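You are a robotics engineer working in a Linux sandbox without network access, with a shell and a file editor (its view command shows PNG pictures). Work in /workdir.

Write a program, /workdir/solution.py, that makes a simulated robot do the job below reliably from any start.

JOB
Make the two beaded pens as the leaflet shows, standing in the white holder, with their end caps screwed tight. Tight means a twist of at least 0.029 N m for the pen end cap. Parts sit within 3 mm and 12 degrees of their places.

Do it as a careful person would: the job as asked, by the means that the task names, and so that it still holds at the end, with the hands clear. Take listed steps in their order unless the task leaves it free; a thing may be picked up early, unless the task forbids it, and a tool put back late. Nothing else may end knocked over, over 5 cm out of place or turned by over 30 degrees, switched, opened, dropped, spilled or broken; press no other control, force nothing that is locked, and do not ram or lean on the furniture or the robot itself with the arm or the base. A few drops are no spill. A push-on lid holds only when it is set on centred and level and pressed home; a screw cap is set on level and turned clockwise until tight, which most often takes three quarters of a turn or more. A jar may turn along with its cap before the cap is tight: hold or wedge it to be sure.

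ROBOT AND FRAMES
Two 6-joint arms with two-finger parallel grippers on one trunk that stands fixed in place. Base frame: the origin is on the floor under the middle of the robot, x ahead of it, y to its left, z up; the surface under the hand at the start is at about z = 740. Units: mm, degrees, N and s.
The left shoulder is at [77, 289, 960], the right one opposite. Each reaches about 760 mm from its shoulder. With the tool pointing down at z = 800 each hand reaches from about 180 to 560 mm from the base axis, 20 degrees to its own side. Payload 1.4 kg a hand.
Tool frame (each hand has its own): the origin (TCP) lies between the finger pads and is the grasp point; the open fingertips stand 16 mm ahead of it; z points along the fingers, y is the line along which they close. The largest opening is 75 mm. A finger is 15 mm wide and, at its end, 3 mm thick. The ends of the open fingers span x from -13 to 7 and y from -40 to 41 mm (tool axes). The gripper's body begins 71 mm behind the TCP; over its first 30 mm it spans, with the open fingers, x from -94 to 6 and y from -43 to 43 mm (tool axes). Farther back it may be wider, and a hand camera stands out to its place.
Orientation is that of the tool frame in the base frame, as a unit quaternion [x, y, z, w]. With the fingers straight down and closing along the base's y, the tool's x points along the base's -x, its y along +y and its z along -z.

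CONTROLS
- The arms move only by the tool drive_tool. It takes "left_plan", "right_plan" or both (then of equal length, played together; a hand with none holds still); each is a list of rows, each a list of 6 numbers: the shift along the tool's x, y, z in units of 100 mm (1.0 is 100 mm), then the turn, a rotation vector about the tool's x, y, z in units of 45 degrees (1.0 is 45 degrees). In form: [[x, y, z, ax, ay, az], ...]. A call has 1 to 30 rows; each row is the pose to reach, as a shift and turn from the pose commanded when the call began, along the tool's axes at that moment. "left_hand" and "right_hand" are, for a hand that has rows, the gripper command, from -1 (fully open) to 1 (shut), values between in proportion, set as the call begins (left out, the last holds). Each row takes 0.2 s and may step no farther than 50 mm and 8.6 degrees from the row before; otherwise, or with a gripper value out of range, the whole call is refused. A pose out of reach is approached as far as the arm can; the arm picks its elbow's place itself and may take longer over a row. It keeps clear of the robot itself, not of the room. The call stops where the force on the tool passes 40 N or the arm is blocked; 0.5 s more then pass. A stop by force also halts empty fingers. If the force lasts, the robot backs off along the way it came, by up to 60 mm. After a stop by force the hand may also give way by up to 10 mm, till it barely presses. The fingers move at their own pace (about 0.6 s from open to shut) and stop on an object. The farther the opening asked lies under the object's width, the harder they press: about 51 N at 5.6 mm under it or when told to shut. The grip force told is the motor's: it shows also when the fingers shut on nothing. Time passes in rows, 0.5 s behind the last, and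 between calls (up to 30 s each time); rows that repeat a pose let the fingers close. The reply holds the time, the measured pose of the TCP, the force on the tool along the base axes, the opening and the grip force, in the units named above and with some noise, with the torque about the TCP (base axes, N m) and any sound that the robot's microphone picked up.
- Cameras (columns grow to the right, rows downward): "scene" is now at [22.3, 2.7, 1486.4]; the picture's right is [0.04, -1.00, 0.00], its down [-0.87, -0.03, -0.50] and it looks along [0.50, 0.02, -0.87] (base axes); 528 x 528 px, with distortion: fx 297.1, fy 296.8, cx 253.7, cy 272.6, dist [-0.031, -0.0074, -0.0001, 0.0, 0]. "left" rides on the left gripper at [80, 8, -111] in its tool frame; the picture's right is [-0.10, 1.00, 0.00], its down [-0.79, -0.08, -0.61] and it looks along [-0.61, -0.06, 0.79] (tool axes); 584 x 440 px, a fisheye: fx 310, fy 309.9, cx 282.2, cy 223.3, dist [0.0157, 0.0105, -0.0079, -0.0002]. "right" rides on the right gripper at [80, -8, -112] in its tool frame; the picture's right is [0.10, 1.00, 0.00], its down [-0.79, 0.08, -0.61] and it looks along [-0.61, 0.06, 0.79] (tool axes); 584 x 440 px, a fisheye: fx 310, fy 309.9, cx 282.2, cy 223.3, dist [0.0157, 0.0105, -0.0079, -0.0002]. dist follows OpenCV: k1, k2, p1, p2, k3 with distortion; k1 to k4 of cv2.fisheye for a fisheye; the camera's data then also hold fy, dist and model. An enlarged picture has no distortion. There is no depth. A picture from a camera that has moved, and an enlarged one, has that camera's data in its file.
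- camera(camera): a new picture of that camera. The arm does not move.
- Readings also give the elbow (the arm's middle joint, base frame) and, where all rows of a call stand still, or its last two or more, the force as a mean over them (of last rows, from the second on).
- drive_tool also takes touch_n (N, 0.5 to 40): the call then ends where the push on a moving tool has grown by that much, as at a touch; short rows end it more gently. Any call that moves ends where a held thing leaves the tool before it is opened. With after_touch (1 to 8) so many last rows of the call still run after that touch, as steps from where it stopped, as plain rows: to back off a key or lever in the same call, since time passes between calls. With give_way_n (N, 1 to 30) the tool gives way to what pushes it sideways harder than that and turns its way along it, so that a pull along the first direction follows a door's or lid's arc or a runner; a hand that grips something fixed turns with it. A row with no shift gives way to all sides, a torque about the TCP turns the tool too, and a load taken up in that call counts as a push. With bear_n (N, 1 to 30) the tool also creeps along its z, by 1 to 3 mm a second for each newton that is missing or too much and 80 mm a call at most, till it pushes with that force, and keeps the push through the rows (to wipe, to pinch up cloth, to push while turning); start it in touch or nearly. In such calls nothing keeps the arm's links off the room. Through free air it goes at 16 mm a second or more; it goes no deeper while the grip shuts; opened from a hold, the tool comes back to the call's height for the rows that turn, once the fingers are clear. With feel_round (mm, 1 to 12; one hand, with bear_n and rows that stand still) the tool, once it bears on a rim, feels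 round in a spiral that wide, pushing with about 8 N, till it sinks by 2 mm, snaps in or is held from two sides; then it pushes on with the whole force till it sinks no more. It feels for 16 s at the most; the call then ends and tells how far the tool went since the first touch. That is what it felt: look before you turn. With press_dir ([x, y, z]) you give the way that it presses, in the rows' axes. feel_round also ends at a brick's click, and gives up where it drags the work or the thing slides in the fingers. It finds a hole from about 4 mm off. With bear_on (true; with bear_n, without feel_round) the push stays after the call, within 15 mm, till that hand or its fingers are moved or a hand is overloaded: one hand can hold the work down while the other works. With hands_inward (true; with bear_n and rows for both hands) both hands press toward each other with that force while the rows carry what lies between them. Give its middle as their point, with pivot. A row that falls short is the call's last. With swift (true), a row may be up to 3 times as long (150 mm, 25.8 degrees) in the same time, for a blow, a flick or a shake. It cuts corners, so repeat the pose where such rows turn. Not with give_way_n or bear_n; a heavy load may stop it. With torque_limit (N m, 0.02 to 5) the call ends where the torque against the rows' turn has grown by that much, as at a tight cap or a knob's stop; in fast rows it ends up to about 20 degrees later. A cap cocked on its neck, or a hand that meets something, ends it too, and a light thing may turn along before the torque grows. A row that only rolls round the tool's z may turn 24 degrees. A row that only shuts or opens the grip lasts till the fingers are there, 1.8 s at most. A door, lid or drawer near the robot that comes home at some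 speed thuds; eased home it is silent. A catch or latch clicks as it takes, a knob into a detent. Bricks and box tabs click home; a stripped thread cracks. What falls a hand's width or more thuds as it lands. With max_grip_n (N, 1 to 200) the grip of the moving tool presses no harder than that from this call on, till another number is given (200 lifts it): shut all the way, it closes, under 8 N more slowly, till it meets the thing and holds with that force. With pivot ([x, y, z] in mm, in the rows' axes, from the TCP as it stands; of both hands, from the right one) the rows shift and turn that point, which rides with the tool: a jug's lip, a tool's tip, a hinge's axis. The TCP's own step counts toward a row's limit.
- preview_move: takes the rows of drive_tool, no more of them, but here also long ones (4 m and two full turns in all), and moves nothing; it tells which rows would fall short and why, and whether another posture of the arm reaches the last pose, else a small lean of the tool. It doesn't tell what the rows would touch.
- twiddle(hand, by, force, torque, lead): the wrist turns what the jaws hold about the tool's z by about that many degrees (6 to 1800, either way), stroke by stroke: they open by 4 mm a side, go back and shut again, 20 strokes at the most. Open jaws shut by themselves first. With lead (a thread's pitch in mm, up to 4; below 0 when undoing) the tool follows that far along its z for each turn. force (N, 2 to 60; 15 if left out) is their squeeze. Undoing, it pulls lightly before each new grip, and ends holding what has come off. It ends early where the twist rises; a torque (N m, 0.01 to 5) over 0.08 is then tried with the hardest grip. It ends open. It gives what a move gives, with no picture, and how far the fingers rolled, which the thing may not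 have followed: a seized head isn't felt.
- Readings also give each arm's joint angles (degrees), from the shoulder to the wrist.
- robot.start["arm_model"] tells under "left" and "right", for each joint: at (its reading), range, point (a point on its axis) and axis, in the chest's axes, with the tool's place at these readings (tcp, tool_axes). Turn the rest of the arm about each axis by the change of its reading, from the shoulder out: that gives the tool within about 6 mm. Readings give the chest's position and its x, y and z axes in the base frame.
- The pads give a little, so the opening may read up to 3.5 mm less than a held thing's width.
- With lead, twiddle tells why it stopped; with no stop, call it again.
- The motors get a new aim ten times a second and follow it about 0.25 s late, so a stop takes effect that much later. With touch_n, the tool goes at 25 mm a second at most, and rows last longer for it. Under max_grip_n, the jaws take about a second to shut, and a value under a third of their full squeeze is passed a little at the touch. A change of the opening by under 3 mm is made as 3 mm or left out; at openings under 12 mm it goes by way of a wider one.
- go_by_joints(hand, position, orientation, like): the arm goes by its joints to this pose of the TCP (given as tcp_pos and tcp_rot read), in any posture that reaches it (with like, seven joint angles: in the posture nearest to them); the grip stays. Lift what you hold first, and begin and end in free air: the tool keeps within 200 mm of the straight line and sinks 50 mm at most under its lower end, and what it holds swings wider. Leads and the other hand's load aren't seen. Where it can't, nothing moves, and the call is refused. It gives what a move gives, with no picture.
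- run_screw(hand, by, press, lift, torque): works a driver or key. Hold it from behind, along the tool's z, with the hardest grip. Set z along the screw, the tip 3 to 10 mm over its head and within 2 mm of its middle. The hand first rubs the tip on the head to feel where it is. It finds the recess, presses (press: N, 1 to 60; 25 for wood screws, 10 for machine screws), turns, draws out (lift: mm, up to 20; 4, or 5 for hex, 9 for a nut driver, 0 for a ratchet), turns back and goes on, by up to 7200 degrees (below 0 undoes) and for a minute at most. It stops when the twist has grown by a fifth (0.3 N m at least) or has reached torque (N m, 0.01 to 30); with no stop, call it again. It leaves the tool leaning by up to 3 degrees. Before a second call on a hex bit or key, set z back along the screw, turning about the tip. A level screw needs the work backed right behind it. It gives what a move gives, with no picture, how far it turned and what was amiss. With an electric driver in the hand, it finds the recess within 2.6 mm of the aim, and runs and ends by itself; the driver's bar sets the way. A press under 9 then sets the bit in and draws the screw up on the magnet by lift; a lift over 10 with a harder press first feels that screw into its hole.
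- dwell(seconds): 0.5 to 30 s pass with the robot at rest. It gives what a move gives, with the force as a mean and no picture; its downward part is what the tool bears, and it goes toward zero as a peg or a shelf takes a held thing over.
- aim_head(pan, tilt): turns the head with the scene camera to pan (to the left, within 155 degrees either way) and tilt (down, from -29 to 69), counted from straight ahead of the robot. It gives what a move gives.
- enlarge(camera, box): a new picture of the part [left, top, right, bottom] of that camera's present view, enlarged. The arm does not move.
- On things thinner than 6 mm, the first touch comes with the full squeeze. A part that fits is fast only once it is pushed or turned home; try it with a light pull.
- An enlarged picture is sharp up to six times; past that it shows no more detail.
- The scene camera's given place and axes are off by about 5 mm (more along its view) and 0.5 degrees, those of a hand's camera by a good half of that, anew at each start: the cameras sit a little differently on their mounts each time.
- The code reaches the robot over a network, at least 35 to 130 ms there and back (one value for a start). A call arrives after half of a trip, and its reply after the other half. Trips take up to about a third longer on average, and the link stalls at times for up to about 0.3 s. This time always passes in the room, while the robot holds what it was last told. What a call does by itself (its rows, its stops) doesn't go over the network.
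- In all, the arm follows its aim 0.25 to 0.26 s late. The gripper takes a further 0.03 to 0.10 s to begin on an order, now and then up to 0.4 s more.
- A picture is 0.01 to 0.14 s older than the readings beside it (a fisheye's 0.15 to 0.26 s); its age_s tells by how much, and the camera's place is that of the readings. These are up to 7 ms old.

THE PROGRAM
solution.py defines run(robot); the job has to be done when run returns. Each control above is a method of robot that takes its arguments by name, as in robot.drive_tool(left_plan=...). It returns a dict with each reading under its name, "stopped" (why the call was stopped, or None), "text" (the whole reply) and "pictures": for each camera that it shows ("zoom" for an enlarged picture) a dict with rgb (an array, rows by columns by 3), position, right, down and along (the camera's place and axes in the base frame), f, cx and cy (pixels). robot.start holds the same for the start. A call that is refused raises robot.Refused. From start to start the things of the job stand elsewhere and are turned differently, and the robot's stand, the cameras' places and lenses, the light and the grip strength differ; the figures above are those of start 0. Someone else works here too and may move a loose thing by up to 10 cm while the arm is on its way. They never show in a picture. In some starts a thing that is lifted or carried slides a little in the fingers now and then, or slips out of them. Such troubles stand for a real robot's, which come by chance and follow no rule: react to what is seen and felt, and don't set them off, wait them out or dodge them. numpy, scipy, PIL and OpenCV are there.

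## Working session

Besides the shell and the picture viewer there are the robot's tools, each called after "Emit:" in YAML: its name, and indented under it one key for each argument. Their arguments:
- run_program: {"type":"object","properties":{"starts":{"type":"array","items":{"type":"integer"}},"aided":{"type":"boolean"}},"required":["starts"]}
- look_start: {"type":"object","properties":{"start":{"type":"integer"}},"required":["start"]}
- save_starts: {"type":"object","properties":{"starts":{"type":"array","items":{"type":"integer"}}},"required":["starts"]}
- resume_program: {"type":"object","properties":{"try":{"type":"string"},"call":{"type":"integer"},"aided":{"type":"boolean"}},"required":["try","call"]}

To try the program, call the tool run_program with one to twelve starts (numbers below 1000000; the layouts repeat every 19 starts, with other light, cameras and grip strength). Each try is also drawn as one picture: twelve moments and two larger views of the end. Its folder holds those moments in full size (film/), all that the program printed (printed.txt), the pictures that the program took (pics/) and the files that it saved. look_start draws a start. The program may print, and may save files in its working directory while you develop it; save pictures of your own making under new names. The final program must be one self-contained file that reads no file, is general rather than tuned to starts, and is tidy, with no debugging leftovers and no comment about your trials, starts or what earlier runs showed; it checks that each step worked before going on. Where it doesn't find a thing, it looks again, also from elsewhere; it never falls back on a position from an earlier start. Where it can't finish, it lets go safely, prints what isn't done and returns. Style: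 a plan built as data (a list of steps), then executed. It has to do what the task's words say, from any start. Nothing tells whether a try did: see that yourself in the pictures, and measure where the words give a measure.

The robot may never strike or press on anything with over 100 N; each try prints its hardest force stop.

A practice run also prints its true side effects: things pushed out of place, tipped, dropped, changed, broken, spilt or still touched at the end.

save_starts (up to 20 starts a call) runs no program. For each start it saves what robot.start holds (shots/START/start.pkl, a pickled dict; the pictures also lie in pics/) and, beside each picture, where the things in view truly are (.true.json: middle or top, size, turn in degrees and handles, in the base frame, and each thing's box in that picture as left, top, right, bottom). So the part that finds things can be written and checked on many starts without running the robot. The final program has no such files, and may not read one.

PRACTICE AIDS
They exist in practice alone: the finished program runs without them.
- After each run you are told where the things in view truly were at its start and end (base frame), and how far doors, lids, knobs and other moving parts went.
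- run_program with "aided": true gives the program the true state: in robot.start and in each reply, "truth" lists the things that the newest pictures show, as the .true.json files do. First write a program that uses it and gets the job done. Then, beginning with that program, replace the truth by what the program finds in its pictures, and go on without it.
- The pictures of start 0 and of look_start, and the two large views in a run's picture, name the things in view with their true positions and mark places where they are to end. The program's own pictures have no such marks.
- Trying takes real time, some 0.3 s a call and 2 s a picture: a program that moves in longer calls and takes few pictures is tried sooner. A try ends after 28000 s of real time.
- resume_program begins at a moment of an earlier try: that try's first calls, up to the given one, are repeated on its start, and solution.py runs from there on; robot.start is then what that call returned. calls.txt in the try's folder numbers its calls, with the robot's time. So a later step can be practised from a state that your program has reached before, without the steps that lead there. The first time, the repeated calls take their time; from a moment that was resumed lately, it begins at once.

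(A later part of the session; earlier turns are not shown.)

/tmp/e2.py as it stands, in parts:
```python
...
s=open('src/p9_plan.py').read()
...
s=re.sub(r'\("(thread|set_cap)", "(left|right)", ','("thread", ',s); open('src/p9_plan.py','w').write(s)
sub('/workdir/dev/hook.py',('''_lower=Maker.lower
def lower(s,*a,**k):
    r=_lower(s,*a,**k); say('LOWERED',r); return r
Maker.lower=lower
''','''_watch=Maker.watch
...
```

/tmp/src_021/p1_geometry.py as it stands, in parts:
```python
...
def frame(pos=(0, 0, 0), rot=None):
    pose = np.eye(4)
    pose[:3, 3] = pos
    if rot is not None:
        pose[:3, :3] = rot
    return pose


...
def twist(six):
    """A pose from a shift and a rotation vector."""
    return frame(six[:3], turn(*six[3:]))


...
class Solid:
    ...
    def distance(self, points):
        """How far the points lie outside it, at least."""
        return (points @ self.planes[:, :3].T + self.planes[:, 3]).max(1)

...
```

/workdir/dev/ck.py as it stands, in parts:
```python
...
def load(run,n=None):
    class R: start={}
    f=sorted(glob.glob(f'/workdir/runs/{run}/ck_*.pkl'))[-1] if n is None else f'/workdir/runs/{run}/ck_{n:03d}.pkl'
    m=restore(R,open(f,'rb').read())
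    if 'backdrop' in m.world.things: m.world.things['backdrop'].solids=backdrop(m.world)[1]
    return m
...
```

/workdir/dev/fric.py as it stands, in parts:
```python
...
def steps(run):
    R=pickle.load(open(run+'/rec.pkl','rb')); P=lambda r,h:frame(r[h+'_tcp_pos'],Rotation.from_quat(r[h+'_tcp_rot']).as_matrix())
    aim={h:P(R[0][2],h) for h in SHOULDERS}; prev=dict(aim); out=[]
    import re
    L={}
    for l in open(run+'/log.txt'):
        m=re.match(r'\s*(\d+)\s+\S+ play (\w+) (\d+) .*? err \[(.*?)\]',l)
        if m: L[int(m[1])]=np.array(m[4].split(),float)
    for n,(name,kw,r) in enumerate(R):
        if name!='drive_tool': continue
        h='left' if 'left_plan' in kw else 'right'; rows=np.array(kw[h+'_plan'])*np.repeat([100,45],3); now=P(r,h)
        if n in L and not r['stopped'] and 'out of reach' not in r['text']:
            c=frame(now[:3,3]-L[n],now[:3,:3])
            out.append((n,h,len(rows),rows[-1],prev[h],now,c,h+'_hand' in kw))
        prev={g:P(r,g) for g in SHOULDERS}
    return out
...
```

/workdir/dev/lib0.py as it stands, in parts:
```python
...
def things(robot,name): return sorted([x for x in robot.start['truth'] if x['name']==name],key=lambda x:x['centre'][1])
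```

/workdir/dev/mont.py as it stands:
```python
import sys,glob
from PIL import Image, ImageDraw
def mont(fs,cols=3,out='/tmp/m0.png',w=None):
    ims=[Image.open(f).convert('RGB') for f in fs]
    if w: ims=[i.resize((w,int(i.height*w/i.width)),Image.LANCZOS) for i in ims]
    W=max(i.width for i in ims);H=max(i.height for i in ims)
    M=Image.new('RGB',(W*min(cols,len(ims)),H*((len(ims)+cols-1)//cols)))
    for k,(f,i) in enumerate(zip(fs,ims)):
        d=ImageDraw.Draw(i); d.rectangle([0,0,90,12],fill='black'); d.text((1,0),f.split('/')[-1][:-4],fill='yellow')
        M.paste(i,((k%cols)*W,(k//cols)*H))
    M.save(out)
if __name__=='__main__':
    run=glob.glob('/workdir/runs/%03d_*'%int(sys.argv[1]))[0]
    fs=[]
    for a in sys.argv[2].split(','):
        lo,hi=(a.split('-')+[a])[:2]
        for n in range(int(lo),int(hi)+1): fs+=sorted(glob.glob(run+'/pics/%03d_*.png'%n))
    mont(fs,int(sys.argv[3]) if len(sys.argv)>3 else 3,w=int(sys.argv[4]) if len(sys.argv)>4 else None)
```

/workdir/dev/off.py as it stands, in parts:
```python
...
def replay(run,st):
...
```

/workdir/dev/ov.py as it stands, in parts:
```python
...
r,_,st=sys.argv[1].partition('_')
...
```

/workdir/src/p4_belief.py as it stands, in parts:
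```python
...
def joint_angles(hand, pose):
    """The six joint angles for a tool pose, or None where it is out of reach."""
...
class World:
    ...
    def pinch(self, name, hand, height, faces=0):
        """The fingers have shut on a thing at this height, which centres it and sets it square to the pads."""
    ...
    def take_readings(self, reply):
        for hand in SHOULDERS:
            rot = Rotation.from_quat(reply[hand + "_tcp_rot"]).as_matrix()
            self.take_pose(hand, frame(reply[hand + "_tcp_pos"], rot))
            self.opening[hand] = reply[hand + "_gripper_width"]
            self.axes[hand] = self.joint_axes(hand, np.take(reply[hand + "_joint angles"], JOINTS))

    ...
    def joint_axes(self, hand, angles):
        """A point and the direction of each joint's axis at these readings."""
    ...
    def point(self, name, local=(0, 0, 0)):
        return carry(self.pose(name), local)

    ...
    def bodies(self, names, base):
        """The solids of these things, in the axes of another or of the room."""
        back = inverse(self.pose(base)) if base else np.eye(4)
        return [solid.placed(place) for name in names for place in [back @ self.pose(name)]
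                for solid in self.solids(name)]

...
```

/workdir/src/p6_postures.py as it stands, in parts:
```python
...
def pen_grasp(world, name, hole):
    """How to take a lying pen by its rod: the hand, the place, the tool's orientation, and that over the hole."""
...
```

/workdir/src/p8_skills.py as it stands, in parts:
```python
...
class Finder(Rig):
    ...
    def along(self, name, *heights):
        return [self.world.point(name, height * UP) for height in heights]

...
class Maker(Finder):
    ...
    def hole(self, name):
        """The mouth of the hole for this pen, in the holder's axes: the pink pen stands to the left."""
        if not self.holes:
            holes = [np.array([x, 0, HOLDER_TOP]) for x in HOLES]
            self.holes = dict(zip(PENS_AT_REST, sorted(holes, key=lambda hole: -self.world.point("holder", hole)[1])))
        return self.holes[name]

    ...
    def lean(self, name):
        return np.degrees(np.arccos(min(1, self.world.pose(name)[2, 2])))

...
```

```bash
cd /workdir; cat dev/hook.py dev/x8.py dev/replay.py dev/ov.py dev/ck.py dev/sub.py dev/build.py dev/dry.sh
```

```text
# ================================================================ DEV ONLY
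import pickle, time, traceback
np.set_printoptions(precision=2, suppress=True, linewidth=200)
LOGF = open('log.txt', 'w'); REC = []; LAST = []; STATE = dict(n=0, t=0)
def say(*a): print('%3d %6.1f' % (STATE['n'], STATE['t']), *a, file=LOGF, flush=True)
class Recorder:
    def __init__(s, robot): s.r = robot; s.start = robot.start; s.Refused = robot.Refused; s.keep('start', {}, robot.start)
    def keep(s, name, kw, r):
        q = {k: v for k, v in r.items() if k != 'pictures'}
        q['pictures'] = {c: {a: b for a, b in p.items() if a != 'rgb'} for c, p in (r.get('pictures') or {}).items()}
        REC.append((name, kw, q)); STATE['t'] = r.get('time_s', STATE['t'])
    def __getattr__(s, name):
        def call(**kw):
            r = getattr(s.r, name)(**kw); STATE['n'] += 1; s.keep(name, kw, r); return r
        return call
_reg = register
def register(*a, **k):
    r = _reg(*a, **k)
    if k: say('      plain %.2f against %.2f' % (r[2], LAST[2]))
    if not k or r[2] > max(0.7, LAST[2] + 0.15): LAST[:] = r
    return r
def overlay(W, v, names):
    im = (v.rgb * 255).astype(np.uint8).copy(); cam = v.camera + ' camera'; every = [*W.things, *SHOULDERS]
    for n in [m for m in every if any(k == m or (k in FURNITURE and k in W.lineage(m)) for k in names)]:
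        pose = inverse(W.pose(cam)) @ W.pose(n); o = Outline(v, pose, W.solids(n), W.bodies([m for m in every if m != n], cam))
        for q in v.pixels(carry(pose, o.points)):
            cv2.circle(im, tuple(int(round(a * 16)) for a in q), 12, (255, 0, 0) if 'pink' not in n and 'orange' not in n else (0, 255, 0), -1, cv2.LINE_AA, 4)
    return im
def versus(W, name):
    T = REC[-1][2].get('truth') if REC else None
    if T and name in W.things and W.things[name].parent in SHOULDERS:
        c = W.point(name, (PARTS[name].height / 2 if name in PARTS else 76) * UP); t = min(T, key=lambda t: np.linalg.norm(t['centre'] - c))
        say('      held', name, 'true-belief', (t['centre'] - c).round(1), 'tilt true', t['tilt'], 'belief %.0f' % np.degrees(np.arccos(W.pose(name)[2, 2])))
_fit = World.fit
def fit(W, v, name, *a, **k):
    ok = _fit(W, v, name, *a, **k); say('   fit', v.camera, name, 'OK' if ok else 'FAIL', '%.2f' % LAST[2], LAST[0])
    versus(W, name)
    v.names = getattr(v, 'names', []) + [name]
    if STATE.get('draw', True): cv2.imwrite('ov_%03d.jpg' % STATE['n'], overlay(W, v, v.names)[:, :, ::-1], [cv2.IMWRITE_JPEG_QUALITY, 88])
    return ok
World.fit = fit
_play = Rig.play
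def play(s, hand, poses, **k):
    ok = _play(s, hand, poses, **k); r = s.reply; e = untwist(inverse(poses[-1]) @ s.world.read_pose[hand])
    say('play', hand, len(poses), {a: round(b, 2) if isinstance(b, float) else b for a, b in k.items()} or '', 'at', s.world.point(hand).round(1), 'err', s.world.read_pose[hand][:3, 3] - poses[-1][:3, 3], '%.1f' % np.linalg.norm(e[3:]),
        'F', r[hand + '_wrist_force'], 'w', r[hand + '_gripper_width'], r[hand + '_grip_force'], r['stopped'] or '', ' | '.join(l for l in r['text'].split('\n') if l and not any(l.startswith(x) for x in ('left_', 'right_', 'left j', 'right j', 'time_s', 'chest', 'head', 'truth')))[:260])
    return ok
Rig.play = play
def _traced(name):
    f = getattr(Maker, name)
    def g(s, *a, **k):
        say('==', name, *[x for x in a if isinstance(x, str)]); r = f(s, *a, **k); return r
    setattr(Maker, name, g)
for _n in [*vars(Maker), *vars(Finder)]:
    if callable(getattr(Maker, _n)) and _n not in ('close_in', 'look', 'see', 'along', 'hole', 'upright', 'lean', 'watch', 'guide', 'foot', 'entered', '__init__'): _traced(_n)
_watch=Maker.watch
def watch(s,*a,**k):
    r=_watch(s,*a,**k); say('WATCHED',s.foot(*a[:2]),'lean %.1f'%s.lean(a[0])); return r
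Maker.watch=watch
def from_truth(T):
    out = {}; caps = sorted([x for x in T if x['name'] == 'pen end cap'], key=lambda x: x['centre'][1])
    for n, c, y in (('right board', caps[0], 30), ('left board', caps[1], -30)):
        R = turn(z=c['yaw']); out[n] = frame((*(c['centre'] - R @ [0, y, 0])[:2], 740), R)
    P = [x for x in T if x['name'] == 'beadable pen']; R = turn(z=P[0]['yaw'])
    out['rest'] = frame((*(np.mean([p['centre'] for p in P], 0) - R @ [3, 0, 0])[:2], 740), R)
    H = [x for x in T if x['name'] == 'pen holder'][0]; out['holder'] = frame((*H['centre'][:2], 740), turn(z=H['yaw']))
    return out
def checkpoint(m, tag):
    pickle.dump({k: v for k, v in vars(m).items() if k not in ('robot', 'reply', 'lenses')} | {'lenses': {h: {a: b for a, b in vars(v).items() if a not in ('rgb', 'hsv', 'maps')} for h, v in m.lenses.items()}} | {'world': {k: v for k, v in vars(m.world).items() if k != 'things'}, 'things': {n: (t.parent, t.seat) for n, t in m.world.things.items()}}, open('ck_%03d.pkl' % STATE['n'], 'wb')); say('CHECKPOINT', tag)
def restore(robot, data):
    m = Maker.__new__(Maker); d = pickle.loads(data); W = World.__new__(World); vars(W).update(d.pop('world'))
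    S = dict({n: p.solids for n, p in PARTS.items()}, **{'left board': BOARD, 'right board': BOARD, 'rest': REST, 'holder': HOLDER, 'pink pen': pen('pink'), 'teal pen': pen('teal')})
    W.things = {n: Thing(p, s, S.get(n, [])) for n, (p, s) in d.pop('things').items()}
    for h, v in list(d['lenses'].items()): d['lenses'][h] = View.__new__(View); vars(d['lenses'][h]).update(v)
    vars(m).update(d); m.world, m.robot, m.reply = W, robot, robot.start; return m
def run(robot):
    try: main(Recorder(robot))
    except Exception: say(traceback.format_exc()); print(traceback.format_exc()[-600:])
    pickle.dump(REC, open('rec.pkl', 'wb'))
def tell(tag):
    T=[r for r in REC if r[2].get('truth')][-1][2]['truth']
    say('TRUTH',tag,*['%s %s yaw %s tilt %s z %s |'%(t['name'][-6:],t['centre'][:2],t['yaw'],t['tilt'],t['foot_top_z'][0]) for t in T if t['name'] in('pen end cap','beadable pen','pen holder') and (t['centre'][2]>800 or t['name']=='pen holder')])
def resync(m):
    m.world.take_readings(m.robot.start if 'left_tcp_pos' in m.robot.start else m.robot.dwell(seconds=0.5))
    if not hasattr(m,'aim'): m.aim=dict(m.world.read_pose)
_co=carry_out
def carry_out(m,step,tr):
    r=_co(m,step,tr); checkpoint(m,' '.join(step)); return r
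_T=Trouble.__init__
def _ti(s,*a): say('TROUBLE',*a); _T(s,*a)
Trouble.__init__=_ti
_rf=refined
def refined(W,v,name,g):
    r=_rf(W,v,name,g); say('   refined',v.camera,name,len(g),'%.2f'%r[0][0],r[0][1][:3,3],'axis',r[0][1][:3,2])
    if v.camera!='scene' and v.lens is None:
        old=W.things[name]; W.things[name]=Thing(None,r[0][1]@frame(-bulk(name)),old.solids); cv2.imwrite('ov_%03d.jpg'%STATE['n'],overlay(W,v,[name])[:,:,::-1]); W.things[name]=old
    return r
def main(robot): real_run(robot)
"replay(run, upto): the present code on a try's recorded replies"
exec(open('/workdir/dev/ck.py').read()); sys.path.insert(0,'/workdir/dev')
from drops import picfiles
class Done(Exception): pass
class Replay:
    class Refused(Exception): pass
    def __init__(s,run,first=0,upto=10**9):
        s.run,s.R,s.n,s.upto=run,pickle.load(open(f'/workdir/runs/{run}/rec.pkl','rb')),first,upto
        s.start=dict(s.R[0][2],pictures={c:loadpic(f'/workdir/runs/{run}/pics/000_{c}.png') for c in('scene','left','right')})
    def __getattr__(s,name):
        def call(**kw):
            s.n+=1
            if s.n>=min(len(s.R),s.upto+1): raise Done('end')
            nm,k,r=s.R[s.n]
            if nm!=name or k.get('camera')!=kw.get('camera'): raise Done('call %d: %s %s, recorded %s %s'%(s.n,name,kw.get('camera'),nm,k.get('camera')))
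            if name in('camera','enlarge'): r=dict(r,pictures={list(r['pictures'])[0]:loadpic(picfiles(s.run)[s.n])})
            return r
        return call
def say(*a): print('%3d %6.1f' % (STATE['n'], STATE['t']), *a)
"ov.py RUN[_start] a-b,c cols width -> /tmp/m0.png from overlays"
import sys,glob
sys.path.insert(0,'/workdir/dev')
from mont import mont
r,_,st=sys.argv[1].partition('_')
run=glob.glob('/workdir/runs/%03d_start%s'%(int(r),st or '*'))[0]; fs=[]
for a in sys.argv[2].split(','):
    lo,hi=(a.split('-')+[a])[:2]
    for n in range(int(lo),int(hi)+1): fs+=glob.glob(run+'/ov_%03d.jpg'%n) or sorted(glob.glob(run+'/pics/%03d_*.png'%n))
mont(fs,int(sys.argv[3]) if len(sys.argv)>3 else 4,w=int(sys.argv[4]) if len(sys.argv)>4 else 440)
"offline: load(run,n) -> Maker restored from a checkpoint"
import os,sys,glob,json
os.makedirs('/tmp/fake',exist_ok=True); os.chdir('/tmp/fake')
for f in sorted(glob.glob('/workdir/src/p*.py')): exec(compile(open(f).read().replace('\ndef run(robot):','\ndef real_run(robot):'),f,'exec'),globals())
exec(open('/workdir/dev/hook.py').read()); STATE['draw']=False
_o=open('/workdir/dev/off.py').read(); exec(_o[_o.index('def loadpic'):_o.index('def overlay')]); exec(_o[_o.index('def sheet'):_o.index('_reg=')])
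def load(run,n=None):
    class R: start={}
    f=sorted(glob.glob(f'/workdir/runs/{run}/ck_*.pkl'))[-1] if n is None else f'/workdir/runs/{run}/ck_{n:03d}.pkl'
    m=restore(R,open(f,'rb').read())
    if 'backdrop' in m.world.things: m.world.things['backdrop'].solids=backdrop(m.world)[1]
    return m
def pic(run,n,cam):
    return View(cam,loadpic(sorted(glob.glob(f'/workdir/runs/{run}/pics/*.png'))[n] if n<0 else glob.glob(f'/workdir/runs/{run}/pics/{n:03d}_*.png')[0]))
def wire(W,v,names,im=None):
    im=(v.rgb**.5*255).astype(np.uint8).copy() if im is None else im; cam=v.camera+' camera'
    for n in names:
        pose=inverse(W.pose(cam))@W.pose(n)
        for s in W.solids(n):
            rim,_=s.rim(inverse(pose)[:3,3],1.5)
            for q in v.pixels(carry(pose,rim)):
                if np.abs(q).max()<3000: cv2.circle(im,tuple(int(round(a*16)) for a in q),12,(255,0,0),-1,cv2.LINE_AA,4)
    return im
def sub(p,*pairs):
    p='/workdir/src/'+p if '/' not in p else p; s=open(p).read()
    for a,b in pairs:
        assert s.count(a)==1,(p,a,s.count(a)); s=s.replace(a,b)
    open(p,'w').write(s)
def between(p,a,b,new):
    p='/workdir/src/'+p; s=open(p).read(); i=s.index(a); j=s.index(b,i+1) if b else len(s); open(p,'w').write(s[:i]+new+s[j:])
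"build.py [experiment [checkpoint.pkl]] -> solution.py"
import sys,glob,base64
s=''.join(open(f).read() for f in sorted(glob.glob('/workdir/src/p*.py')))
if len(sys.argv)>1:
    s=s.replace('\ndef run(robot):','\ndef real_run(robot):')+open('/workdir/dev/hook.py').read()
    if len(sys.argv)>2: s+='import base64\nCK=base64.b64decode(%r)\nSTATE["n"]=%d\n'%(base64.b64encode(open(sys.argv[2],'rb').read()),int(sys.argv[2].split("_")[-1][:-4]))
    s+=open(f'/workdir/dev/{sys.argv[1]}.py').read()
compile(s,'solution.py','exec'); open('/workdir/solution.py','w').write(s)
cd /workdir; (python3 dev/fake.py 0 1 2 3 4 5 6 7 8 9 > /tmp/f1.txt 2>&1 & python3 dev/fake.py 10 11 12 13 14 15 16 17 18 > /tmp/f2.txt 2>&1; wait); cat /tmp/f1.txt /tmp/f2.txt | grep -v "all done" | sed 's/screwing the cap of the/screw/g'
```

```bash
cd /workdir; python3 dev/ov.py 26_90 325-350 4 440; awk '$1>=322 && $1<=356' runs/026_start90/log.txt | cut -c1-260; cat runs/026_start90/printed.txt
```

```text
322  458.2 play left 3 {'max_grip_n': 200, 'left_hand': 1.0} at [522.8 123.8 910.4] err [-0.03  0.99 -4.7 ] 0.5 F [0.4, 0.2, 0.3] w 10.9 59.4  
323  459.2 play left 11 {'torque_limit': 0.08} at [523.1 125.6 910.1] err [-5.73 -2.3   6.79] 57.2 F [0.3, 0.3, 0.0] w 10.9 58.8 stopped in row 3 (left hand): the torque grew by the amount asked; the commanded pose is now the measured one stopped in row 3 (lef
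324  460.1 play left 1 {'max_grip_n': 200, 'left_hand': 0.36} at [523.1 125.7 910. ] err [ 0.   0.1 -0.1] 0.1 F [-1.2, -0.2, 0.5] w 23.8 0.1  
325  461.1 play left 2  at [521.8 126.2 928.2] err [-1.14  0.55 -6.79] 0.6 F [0.0, -1.5, -0.6] w 23.8 0.1  
326  462.1 play right 1 {'max_grip_n': 200, 'right_hand': 0.31} at [521.9 112.4 806.2] err [ 2.26 -0.85  1.37] 0.2 F [-0.6, 0.2, -0.4] w 25.8 0.0  
327  463.2 play right 3  at [503.7  75.  818.6] err [ 1.38  0.1  -2.83] 0.6 F [0.8, -0.1, -0.4] w 25.8 0.2  
328  463.2    fit left pink pen FAIL 0.00 [0. 0. 0. 0. 0. 0.]
328  463.2    fit left left cap OK 0.97 [-0.1  -1.82 -0.52  0.12 -0.01  0.16]
328  463.2 CHECKPOINT tighten left cap pink pen
328  463.2 == stand_pen teal pen
328  463.2 == take_pen teal pen
328  463.2 == park right
329  468.1 play right 19  at [ 359.1 -342.9 1067.6] err [ 1.93 -1.19 -2.6 ] 0.3 F [0.3, 0.2, -0.6] w 25.8 0.1  
330  469.3 play left 1 {'max_grip_n': 200, 'left_hand': 0.41} at [522.3 126.5 929.8] err [-0.84  0.55 -5.59] 0.6 F [-1.2, 0.2, -1.6] w 20.7 0.1  
331  474.8 play left 24  at [346.6  -9.5 811. ] err [ 3.23 -0.95  0.36] 0.7 F [-0.4, 0.2, 0.4] w 20.7 0.1  
332  474.8    fit left left OK 0.68 [ 0.72 -0.02 -0.29  0.1  -0.   -0.01]
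332  474.8    fit left rest OK 0.90 [ 0.62 -1.51  2.6  -0.68 -0.29  0.22]
333  474.8    fit left teal pen OK 0.92 [ 0.54  0.29  0.27 -0.01 -0.09 -0.07]
334  477.0 play left 6  at [351.3  -0.8 779.4] err [ 1.09 -2.25  2.4 ] 0.5 F [-0.1, 0.1, -0.6] w 20.7 0.2  
335  478.3 play left 4  at [349.5   2.9 771.7] err [ 0.08 -1.65  0.21] 0.4 F [0.3, 0.7, 0.7] w 20.7 0.0  
336  479.3 play left 2  at [350.6   2.5 772.7] err [-0.04 -1.28 -0.66] 0.4 F [-0.4, 0.1, 0.3] w 20.7 0.1  
337  479.3    fit left teal pen OK 0.72 [ 0.28 -0.84 -1.24 -0.29 -0.27 -0.04]
337  479.3 == seize left teal pen
338  481.9 play left 3 {'max_grip_n': 25, 'left_hand': 1.0} at [350.7   1.9 771.2] err [ 0.06 -0.88 -2.06] 0.3 F [-0.6, -0.1, -0.4] w 1.4 25.4  
339  483.7 play left 6  at [350.4   3.2 799.7] err [-0.18  0.97 -6.99] 0.5 F [0.0, 0.5, -0.5] w 1.4 25.2  
340  483.7    fit left teal pen OK 0.97 [ 1.61 -0.1  -0.03 -0.08 -0.76  0.  ]
340  483.7       held teal pen true-belief [ 4.  -2.9 -0.5] tilt true 90 belief 90
342  491.1 play left 30  at [463.4  66.7 925.2] err [-0.2  -0.34 -0.34] 0.6 F [0.8, -0.3, 1.1] w 1.4 22.9  
343  494.8 play right 15  at [400.1 -16.5 911.3] err [-0.35 -3.57 -0.02] 0.7 F [-0.3, -0.8, 0.1] w 25.8 0.1  
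344  494.8    fit right holder OK 0.77 [-1.6   1.27 -2.83  0.18  0.55  0.21]
345  494.8    fit left teal pen FAIL 0.27 [ 0.68 -0.4   1.36  0.03 -0.21  0.  ]
345  494.8       held teal pen true-belief [59.  46.5 10.2] tilt true 1 belief 0
346  494.8    fit right holder OK 0.87 [ 1.91  0.72 -0.4   0.03 -0.21  0.09]
346  494.8    fit right teal pen FAIL 0.29 [10.64 -0.   -0.45  0.12 -3.68  0.02]
346  494.8       held teal pen true-belief [58.9 46.3 10.2] tilt true 1 belief 0
347  494.8    fit right holder OK 0.87 [ 0.43  0.15 -0.17  0.07 -0.06  0.01]
347  494.8    fit right teal pen FAIL 0.34 [15.36 -0.27  0.74 -0.16 -7.44 -0.01]
347  494.8       held teal pen true-belief [58.9 46.3 10.2] tilt true 1 belief 0
347  494.8 TROUBLE the teal pen is not where it was
347  494.8 == recover teal pen
347  494.8 == disengage
348  497.0 play left 1  at [463.4  66.9 923.3] err [-0.63 -0.14 -1.64] 0.4 F [-1.1, 1.1, 0.8] w 1.4 23.3  
349  497.8 play right 1  at [401.3 -17.7 914.3] err [ 1.1 -1.   0.7] 0.2 F [1.6, 1.0, -0.5] w 25.8 0.1  
350  499.7 play left 7  at [463.3  67.3 958.7] err [-0.83  0.36 -6.34] 0.7 F [1.9, -1.0, -1.7] w 1.4 22.8  
350  499.7 == find_furniture
350  499.7 == park left
351  502.9 play left 13  at [ 355.5  340.5 1067.5] err [-1.62 -1.29 -2.5 ] 0.5 F [0.0, 0.0, -1.6] w 1.4 22.7  
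351  502.9 == park right
352  506.5 play right 15  at [ 359.  -341.8 1066.7] err [ 1.14 -0.25 -1.3 ] 0.4 F [-0.6, 0.3, 0.0] w 25.8 0.1  
355  507.6 == find left board
356  507.6    fit scene left board OK 0.95 [ 1.17  4.78 -0.37 -0.07  0.02 -0.72]
356  507.6 == find right board
stand_pen / teal pen: the teal pen is not where it was
stand_pen / teal pen: the teal pen is not where it was
stand_pen / teal pen: the teal pen is not where it was
stand_pen / teal pen: the teal pen is not where it was
stand_pen / teal pen: the teal pen is not where it was
stand_pen / teal pen: the teal pen is not where it was
Not done: stand_pen / teal pen; thread / purple round / teal pen; thread / blue star / teal pen; thread / orange faceted / teal pen; thread / green round / teal pen; thread / right cap / teal pen; tighten / right cap / teal pen; withdraw
give_up: no free way for the left arm
```

View /tmp/m0.png

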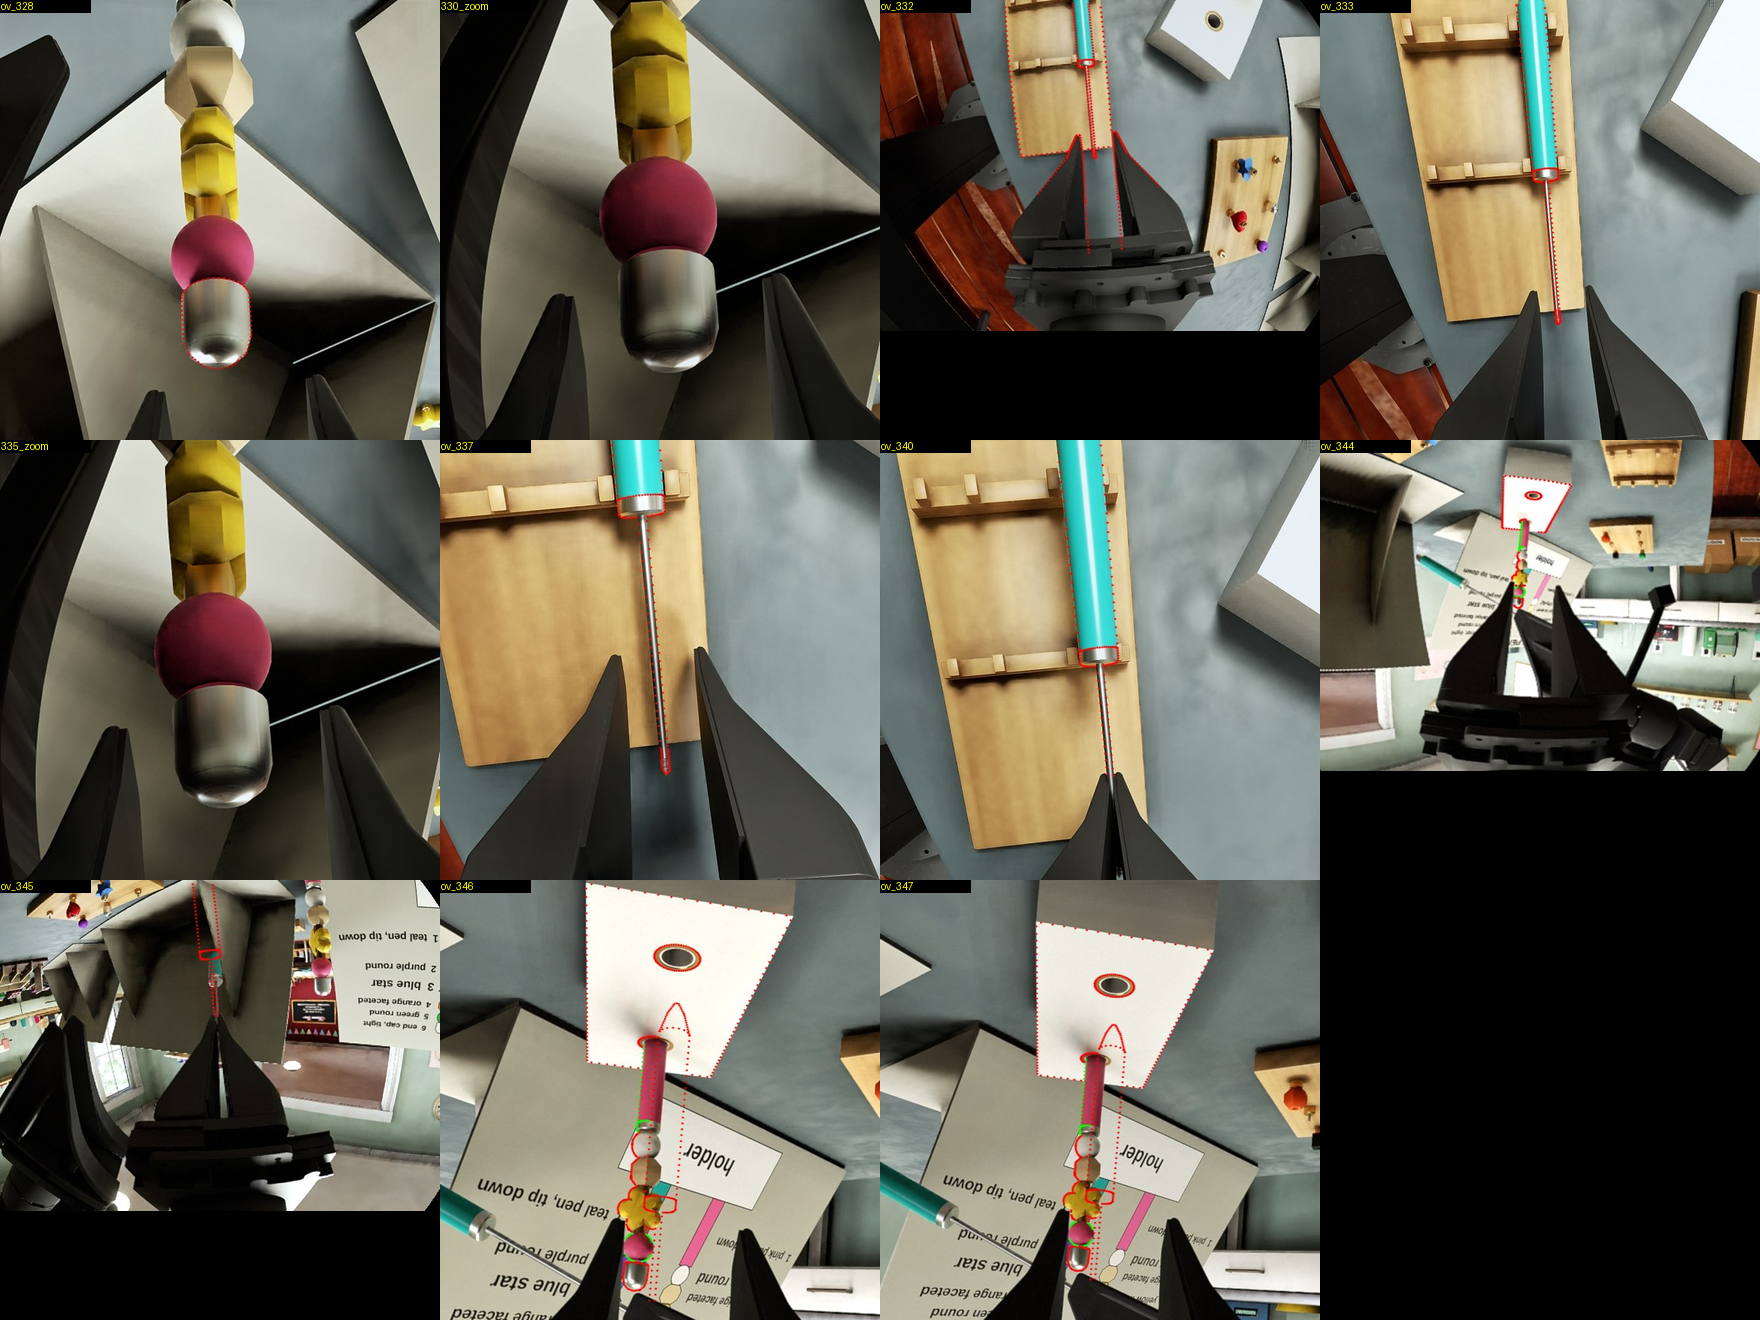

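```bash
cd /workdir; cat > /tmp/c1.py <<'E'
exec(open('/workdir/dev/replay.py').read())
m=load('026_start90',328); W=m.world
R=pickle.load(open('/workdir/runs/026_start90/rec.pkl','rb'))
def rp(r,h='left'): return frame(r[h+'_tcp_pos'],Rotation.from_quat(r[h+'_tcp_rot']).as_matrix())
hand,hold,take,put=pen_grasp(W,'teal pen',W.point('holder',m.hole('teal pen')))
print(hand,hold)
W.take_readings(R[338][2]); W.pinch('teal pen','left',hold)
base=rp(R[339][2])
for n in (341,342):
    for row in R[n][1]['left_plan']:
        p=base@twist(np.array(row)*np.repeat([100,45],3)); W.read_pose['left']=p; W.axes['left']=W.joint_axes('left',joint_angles('left',p))
        pts=np.array(m.along('teal pen',*range(0,153,3)))
        d={k:min(s.distance(pts).min() for s in W.bodies([k],None)) for k in W.things if k!='teal pen' and W.things[k].solids}
        k=min(d,key=d.get); print(n,p[:3,3].round(),'tip',pts[0].round(),'lean %.0f'%m.lean('teal pen'),k,'%.1f'%d[k])
    base=p; print(R[n][2]['text'][-400:])
    print([ (t['name'],t['centre'],t['tilt']) for t in R[n][2].get('truth',[]) if 'beadable' in t['name']])
for n in range(340,348): print(n,[ (t['name'],t['centre'],t['tilt']) for t in R[n][2].get('truth',[]) if 'beadable' in t['name']])
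E
python3 /tmp/c1.py; python3 dev/ov.py 26_82 358-392 4 440; awk '$1>=355 && $1<=392' runs/026_start82/log.txt | cut -c1-260
```

```text
left 120
341 [349. -15. 822.] tip [375. 127. 814.] lean 91 holder 42.5
341 [349. -15. 864.] tip [375. 127. 856.] lean 91 holder 74.9
341 [349. -15. 885.] tip [375. 127. 877.] lean 91 yellow flower 86.7
341 [349. -14. 885.] tip [375. 128. 877.] lean 91 yellow flower 86.4
341 [351. -14. 886.] tip [375. 129. 875.] lean 90 yellow flower 85.4
341 [353. -12. 886.] tip [375. 130. 872.] lean 88 yellow flower 83.6
341 [356. -10. 888.] tip [375. 132. 868.] lean 86 yellow flower 81.1
341 [360.  -8. 889.] tip [375. 133. 864.] lean 83 yellow flower 80.4
341 [364.  -5. 891.] tip [376. 135. 858.] lean 80 holder 78.8
341 [369.  -2. 894.] tip [377. 136. 851.] lean 76 holder 74.7
341 [375.   1. 896.] tip [379. 136. 844.] lean 71 holder 69.7
341 [381.   5. 899.] tip [381. 135. 836.] lean 67 holder 65.4
341 [388.   9. 901.] tip [384. 133. 828.] lean 61 holder 60.3
341 [395.  13. 904.] tip [388. 130. 820.] lean 56 holder 55.4
341 [402.  17. 907.] tip [393. 126. 813.] lean 50 holder 49.9
341 [409.  21. 910.] tip [398. 121. 807.] lean 45 holder 43.7
341 [416.  26. 913.] tip [405. 114. 801.] lean 39 holder 37.4
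341 [423.  30. 916.] tip [412. 108. 797.] lean 33 holder 30.7
341 [429.  34. 919.] tip [420. 101. 793.] lean 28 holder 23.6
341 [436.  37. 922.] tip [428.  94. 791.] lean 23 holder 15.6
341 [441.  41. 924.] tip [436.  88. 790.] lean 18 holder 10.3
341 [447.  44. 927.] tip [444.  82. 790.] lean 14 holder 10.0
341 [451.  47. 928.] tip [451.  77. 790.] lean 10 holder 10.4
341 [455.  49. 930.] tip [457.  72. 791.] lean 7 holder 11.0
e: [1.2, -0.1, -0.1]
right_wrist_torque: [0.03, -0.02, -0.01]
right_gripper_width: 25.8
right_grip_force: 0.1
right_joint angles: [-11.1, -17.7, 0.0, 105.7, 53.8, 86.9, 4.0]
right_elbow: [0.9, -287.9, 1211.1]
left joints allow a turn about the tool's z of: [110.0, -120.0]
chest position: [-0.1, -0.0, 959.9]
chest axes: [[1.0, 0.0, 0.0], [0.0, 1.0, 0.0], [0.0, 0.0, 1.0]]
head pan, tilt: [0.0, 57.9]
[('beadable pen', [529.0, 112.0, 822.0], 1), ('beadable pen', [519.0, 14.0, 879.0], 60)]
342 [458.  51. 931.] tip [462.  69. 792.] lean 4 holder 11.8
342 [460.  52. 932.] tip [466.  67. 793.] lean 3 holder 12.6
342 [461.  53. 933.] tip [468.  65. 793.] lean 2 holder 13.1
342 [462.  53. 933.] tip [469.  65. 793.] lean 1 holder 13.3
342 [462.  53. 933.] tip [469.  65. 793.] lean 1 holder 13.3
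342 [462.  53. 933.] tip [469.  65. 793.] lean 1 holder 13.3
: [-0.12, 0.29, -0.09]
right_wrist_torque: [0.03, 0.0, -0.02]
right_gripper_width: 25.8
right_grip_force: 0.0
right_joint angles: [-11.1, -17.7, 0.0, 105.7, 53.8, 86.9, 4.0]
right_elbow: [0.9, -287.9, 1211.1]
left joints allow a turn about the tool's z of: [110.0, -120.0]
chest position: [-0.1, -0.0, 959.9]
chest axes: [[1.0, 0.0, 0.0], [0.0, 1.0, 0.0], [0.0, 0.0, 1.0]]
head pan, tilt: [0.0, 57.9]
[('beadable pen', [529.0, 112.0, 822.0], 1), ('beadable pen', [530.0, 17.0, 889.0], 64)]
340 [('beadable pen', [529.0, 112.0, 822.0], 1), ('beadable pen', [365.0, 49.0, 792.0], 90)]
341 [('beadable pen', [529.0, 112.0, 822.0], 1), ('beadable pen', [519.0, 14.0, 879.0], 60)]
342 [('beadable pen', [529.0, 112.0, 822.0], 1), ('beadable pen', [530.0, 17.0, 889.0], 64)]
343 [('beadable pen', [529.0, 112.0, 822.0], 1), ('beadable pen', [530.0, 18.0, 888.0], 64)]
344 [('beadable pen', [529.0, 112.0, 822.0], 1), ('beadable pen', [530.0, 18.0, 888.0], 64)]
345 [('beadable pen', [529.0, 112.0, 822.0], 1), ('beadable pen', [530.0, 18.0, 888.0], 64)]
346 [('beadable pen', [529.0, 112.0, 822.0], 1), ('beadable pen', [530.0, 18.0, 888.0], 64)]
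347 [('beadable pen', [529.0, 112.0, 822.0], 1), ('beadable pen', [530.0, 18.0, 888.0], 64)]
355  511.0 play right 3 {'max_grip_n': 200, 'right_hand': 1.0} at [484.4  40.5 910.5] err [-1.2   0.87  4.11] 0.5 F [-1.1, -1.1, 0.2] w 10.8 60.2  
356  512.1 play right 14 {'torque_limit': 0.08} at [483.3  41.7 910.2] err [ 3.88 -7.32  3.88] 75.4 F [-2.4, -1.0, -0.3] w 10.8 59.8 stopped in row 3 (right hand): the torque grew by the amount asked; the commanded pose is now the measured one stopped in row 3
357  513.1 play right 1 {'max_grip_n': 200, 'right_hand': 0.36} at [482.7  41.7 910.7] err [-0.5  0.   0.5] 0.2 F [-0.5, -0.3, -0.8] w 23.8 0.1  
358  514.1 play right 2  at [481.8  40.5 932.7] err [-0.94 -1.16 -2.79] 0.5 F [-1.0, 0.5, -1.1] w 23.8 0.1  
359  515.1 play left 1 {'max_grip_n': 200, 'left_hand': 0.31} at [485.2  58.3 806.9] err [1.02 0.71 4.55] 0.4 F [1.3, 0.2, 0.0] w 25.7 0.1  
360  516.3 play left 3  at [482.5 101.1 819.3] err [-2.45  0.2  -3.01] 0.9 F [-0.2, -0.8, -0.3] w 25.7 0.1  
361  516.3    fit right pink pen FAIL 0.00 [0. 0. 0. 0. 0. 0.]
361  516.3    fit right left cap OK 0.95 [ 0.42  0.52  0.54 -0.09  0.12  0.76]
361  516.3 CHECKPOINT tighten left cap pink pen
361  516.3 == stand_pen teal pen
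361  516.3 == take_pen teal pen
361  516.3 == park right
362  522.5 play right 23  at [ 356.8 -341.1 1067.9] err [-0.34  0.61 -1.94] 0.6 F [-0.7, 0.4, -1.1] w 23.8 0.0  
363  523.9 play left 1 {'max_grip_n': 200, 'left_hand': 0.41} at [484.3 101.1 821.8] err [-0.65  0.2  -0.51] 0.4 F [1.6, 0.5, 0.3] w 21.7 0.2  
364  529.3 play left 24  at [293.3   3.3 819.4] err [2.04 0.52 5.48] 0.8 F [0.4, 0.7, 0.1] w 21.7 0.1  
365  529.3    fit left left OK 0.71 [ 0.62  0.05 -0.27  0.06 -0.02 -0.01]
365  529.3    fit left rest OK 0.92 [ 2.71 -0.49  1.45 -1.05 -0.61 -0.33]
366  529.3    fit left teal pen OK 0.87 [ 0.4   0.37 -0.4   0.17 -0.01 -0.05]
367  531.9 play left 7  at [295.2   7.7 783.2] err [ 0.33 -0.48  5.49] 0.3 F [-0.9, 1.3, 1.5] w 21.7 0.0  
368  533.3 play left 4  at [295.5   8.4 775.7] err [-0.06 -1.38  6.57] 0.3 F [0.3, -0.3, 0.0] w 21.7 0.1  
369  533.3    fit left teal pen OK 0.79 [-0.44 -0.65 -0.04  0.07  0.12  0.03]
370  534.5 play left 2  at [296.2  10.3 773.7] err [-0.14 -0.94  5.69] 0.3 F [-0.2, -1.3, -0.2] w 21.7 0.0  
371  534.5    fit left teal pen OK 0.82 [-0.35 -0.19 -0.33  0.04  0.05  0.01]
371  534.5 == seize left teal pen
372  536.8 play left 3 {'max_grip_n': 25, 'left_hand': 1.0} at [295.2  10.7 771.8] err [-1.04 -0.14  3.89] 0.3 F [-0.2, 0.3, 0.7] w 1.0 60.3  
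373  538.8 play left 7  at [294.4  13.4 805.6] err [-0.56  2.53 -1.57] 0.6 F [-0.7, -0.5, -1.0] w 1.0 59.9  
374  538.8    fit left teal pen OK 0.88 [ 1.59 -0.15 -0.83 -0.14 -0.64  0.  ]
374  538.8       held teal pen true-belief [ 8.8 -2.4  0.5] tilt true 90 belief 89
374  538.8 TROUBLE no free way for the left arm
374  538.8 == recover teal pen
374  538.8 == disengage
375  543.7 play left 1  at [292.6  13.  805.5] err [-0.88  0.33  0.41] 0.2 F [-1.2, 2.0, -0.1] w 1.0 60.2  
376  544.5 play right 1  at [ 357.1 -341.9 1068.4] err [ 0.1 -0.4  0.1] 0.0 F [0.4, -0.1, 0.3] w 23.8 0.1  
377  546.5 play left 7  at [293.9  14.4 843.8] err [ 0.52  1.73 -1.29] 0.4 F [-0.4, -0.1, -1.7] w 1.0 60.1  
377  546.5 == find_furniture
377  546.5 == park left
379  555.6 play left 39  at [ 356.1  342.4 1070.7] err [-0.89  0.98  0.38] 0.3 F [1.0, 0.0, 0.0] w 1.3 21.8  
379  555.6 == park right
382  556.7 == find left board
383  556.7    fit scene left board OK 0.90 [ 1.82 -0.81 -0.63 -0.03  0.01  0.03]
383  556.7 == find right board
384  556.7    fit scene right board OK 0.96 [-0.68 -2.64  0.08 -0.02  0.01 -0.24]
384  556.7 == find rest
385  556.7    fit scene rest OK 1.00 [-3.06  1.   -0.29 -0.09  0.2   0.1 ]
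385  556.7 == find holder
386  556.7    fit scene holder OK 0.68 [-0.72  0.75 -0.01  0.34 -0.54 -0.71]
386  556.7 == stand_pen teal pen
387  567.9 play left 19  at [527.1  -8.6 926.3] err [-1.02  0.65  2.5 ] 0.3 F [-1.3, 1.3, 1.2] w 1.6 23.0  
388  572.3 play right 15  at [ 407.2 -159.  1000.2] err [-0.85 -2.36  0.95] 0.8 F [-0.4, -0.5, -0.6] w 23.8 0.1  
389  572.3    fit right holder OK 0.71 [ 4.93 -4.39 -0.36  0.44 -0.57  0.35]
390  572.3    fit left teal pen FAIL 0.36 [-2.52 -0.13 -1.5   0.17  0.66 -0.01]
390  572.3       held teal pen true-belief [53.4 -6.1 10.1] tilt true 51 belief 0
391  572.3    fit right holder OK 0.68 [-1.02  1.35 -0.42 -0.15 -0.33  0.04]
391  572.3    fit right teal pen FAIL 0.22 [-16.68   2.89  -0.05   0.19   5.61   0.59]
391  572.3       held teal pen true-belief [53.4 -6.  10.1] tilt true 51 belief 0
392  572.3    fit right holder OK 0.61 [-0.23 -0.56  0.37  0.    0.11  0.28]
392  572.3    fit right teal pen FAIL 0.25 [-19.97   0.63   0.8   -0.27   7.35   0.32]
392  572.3       held teal pen true-belief [53.4 -6.  10.1] tilt true 51 belief 0
392  572.3 TROUBLE the teal pen is not where it was
392  572.3 == recover teal pen
392  572.3 == disengage
```

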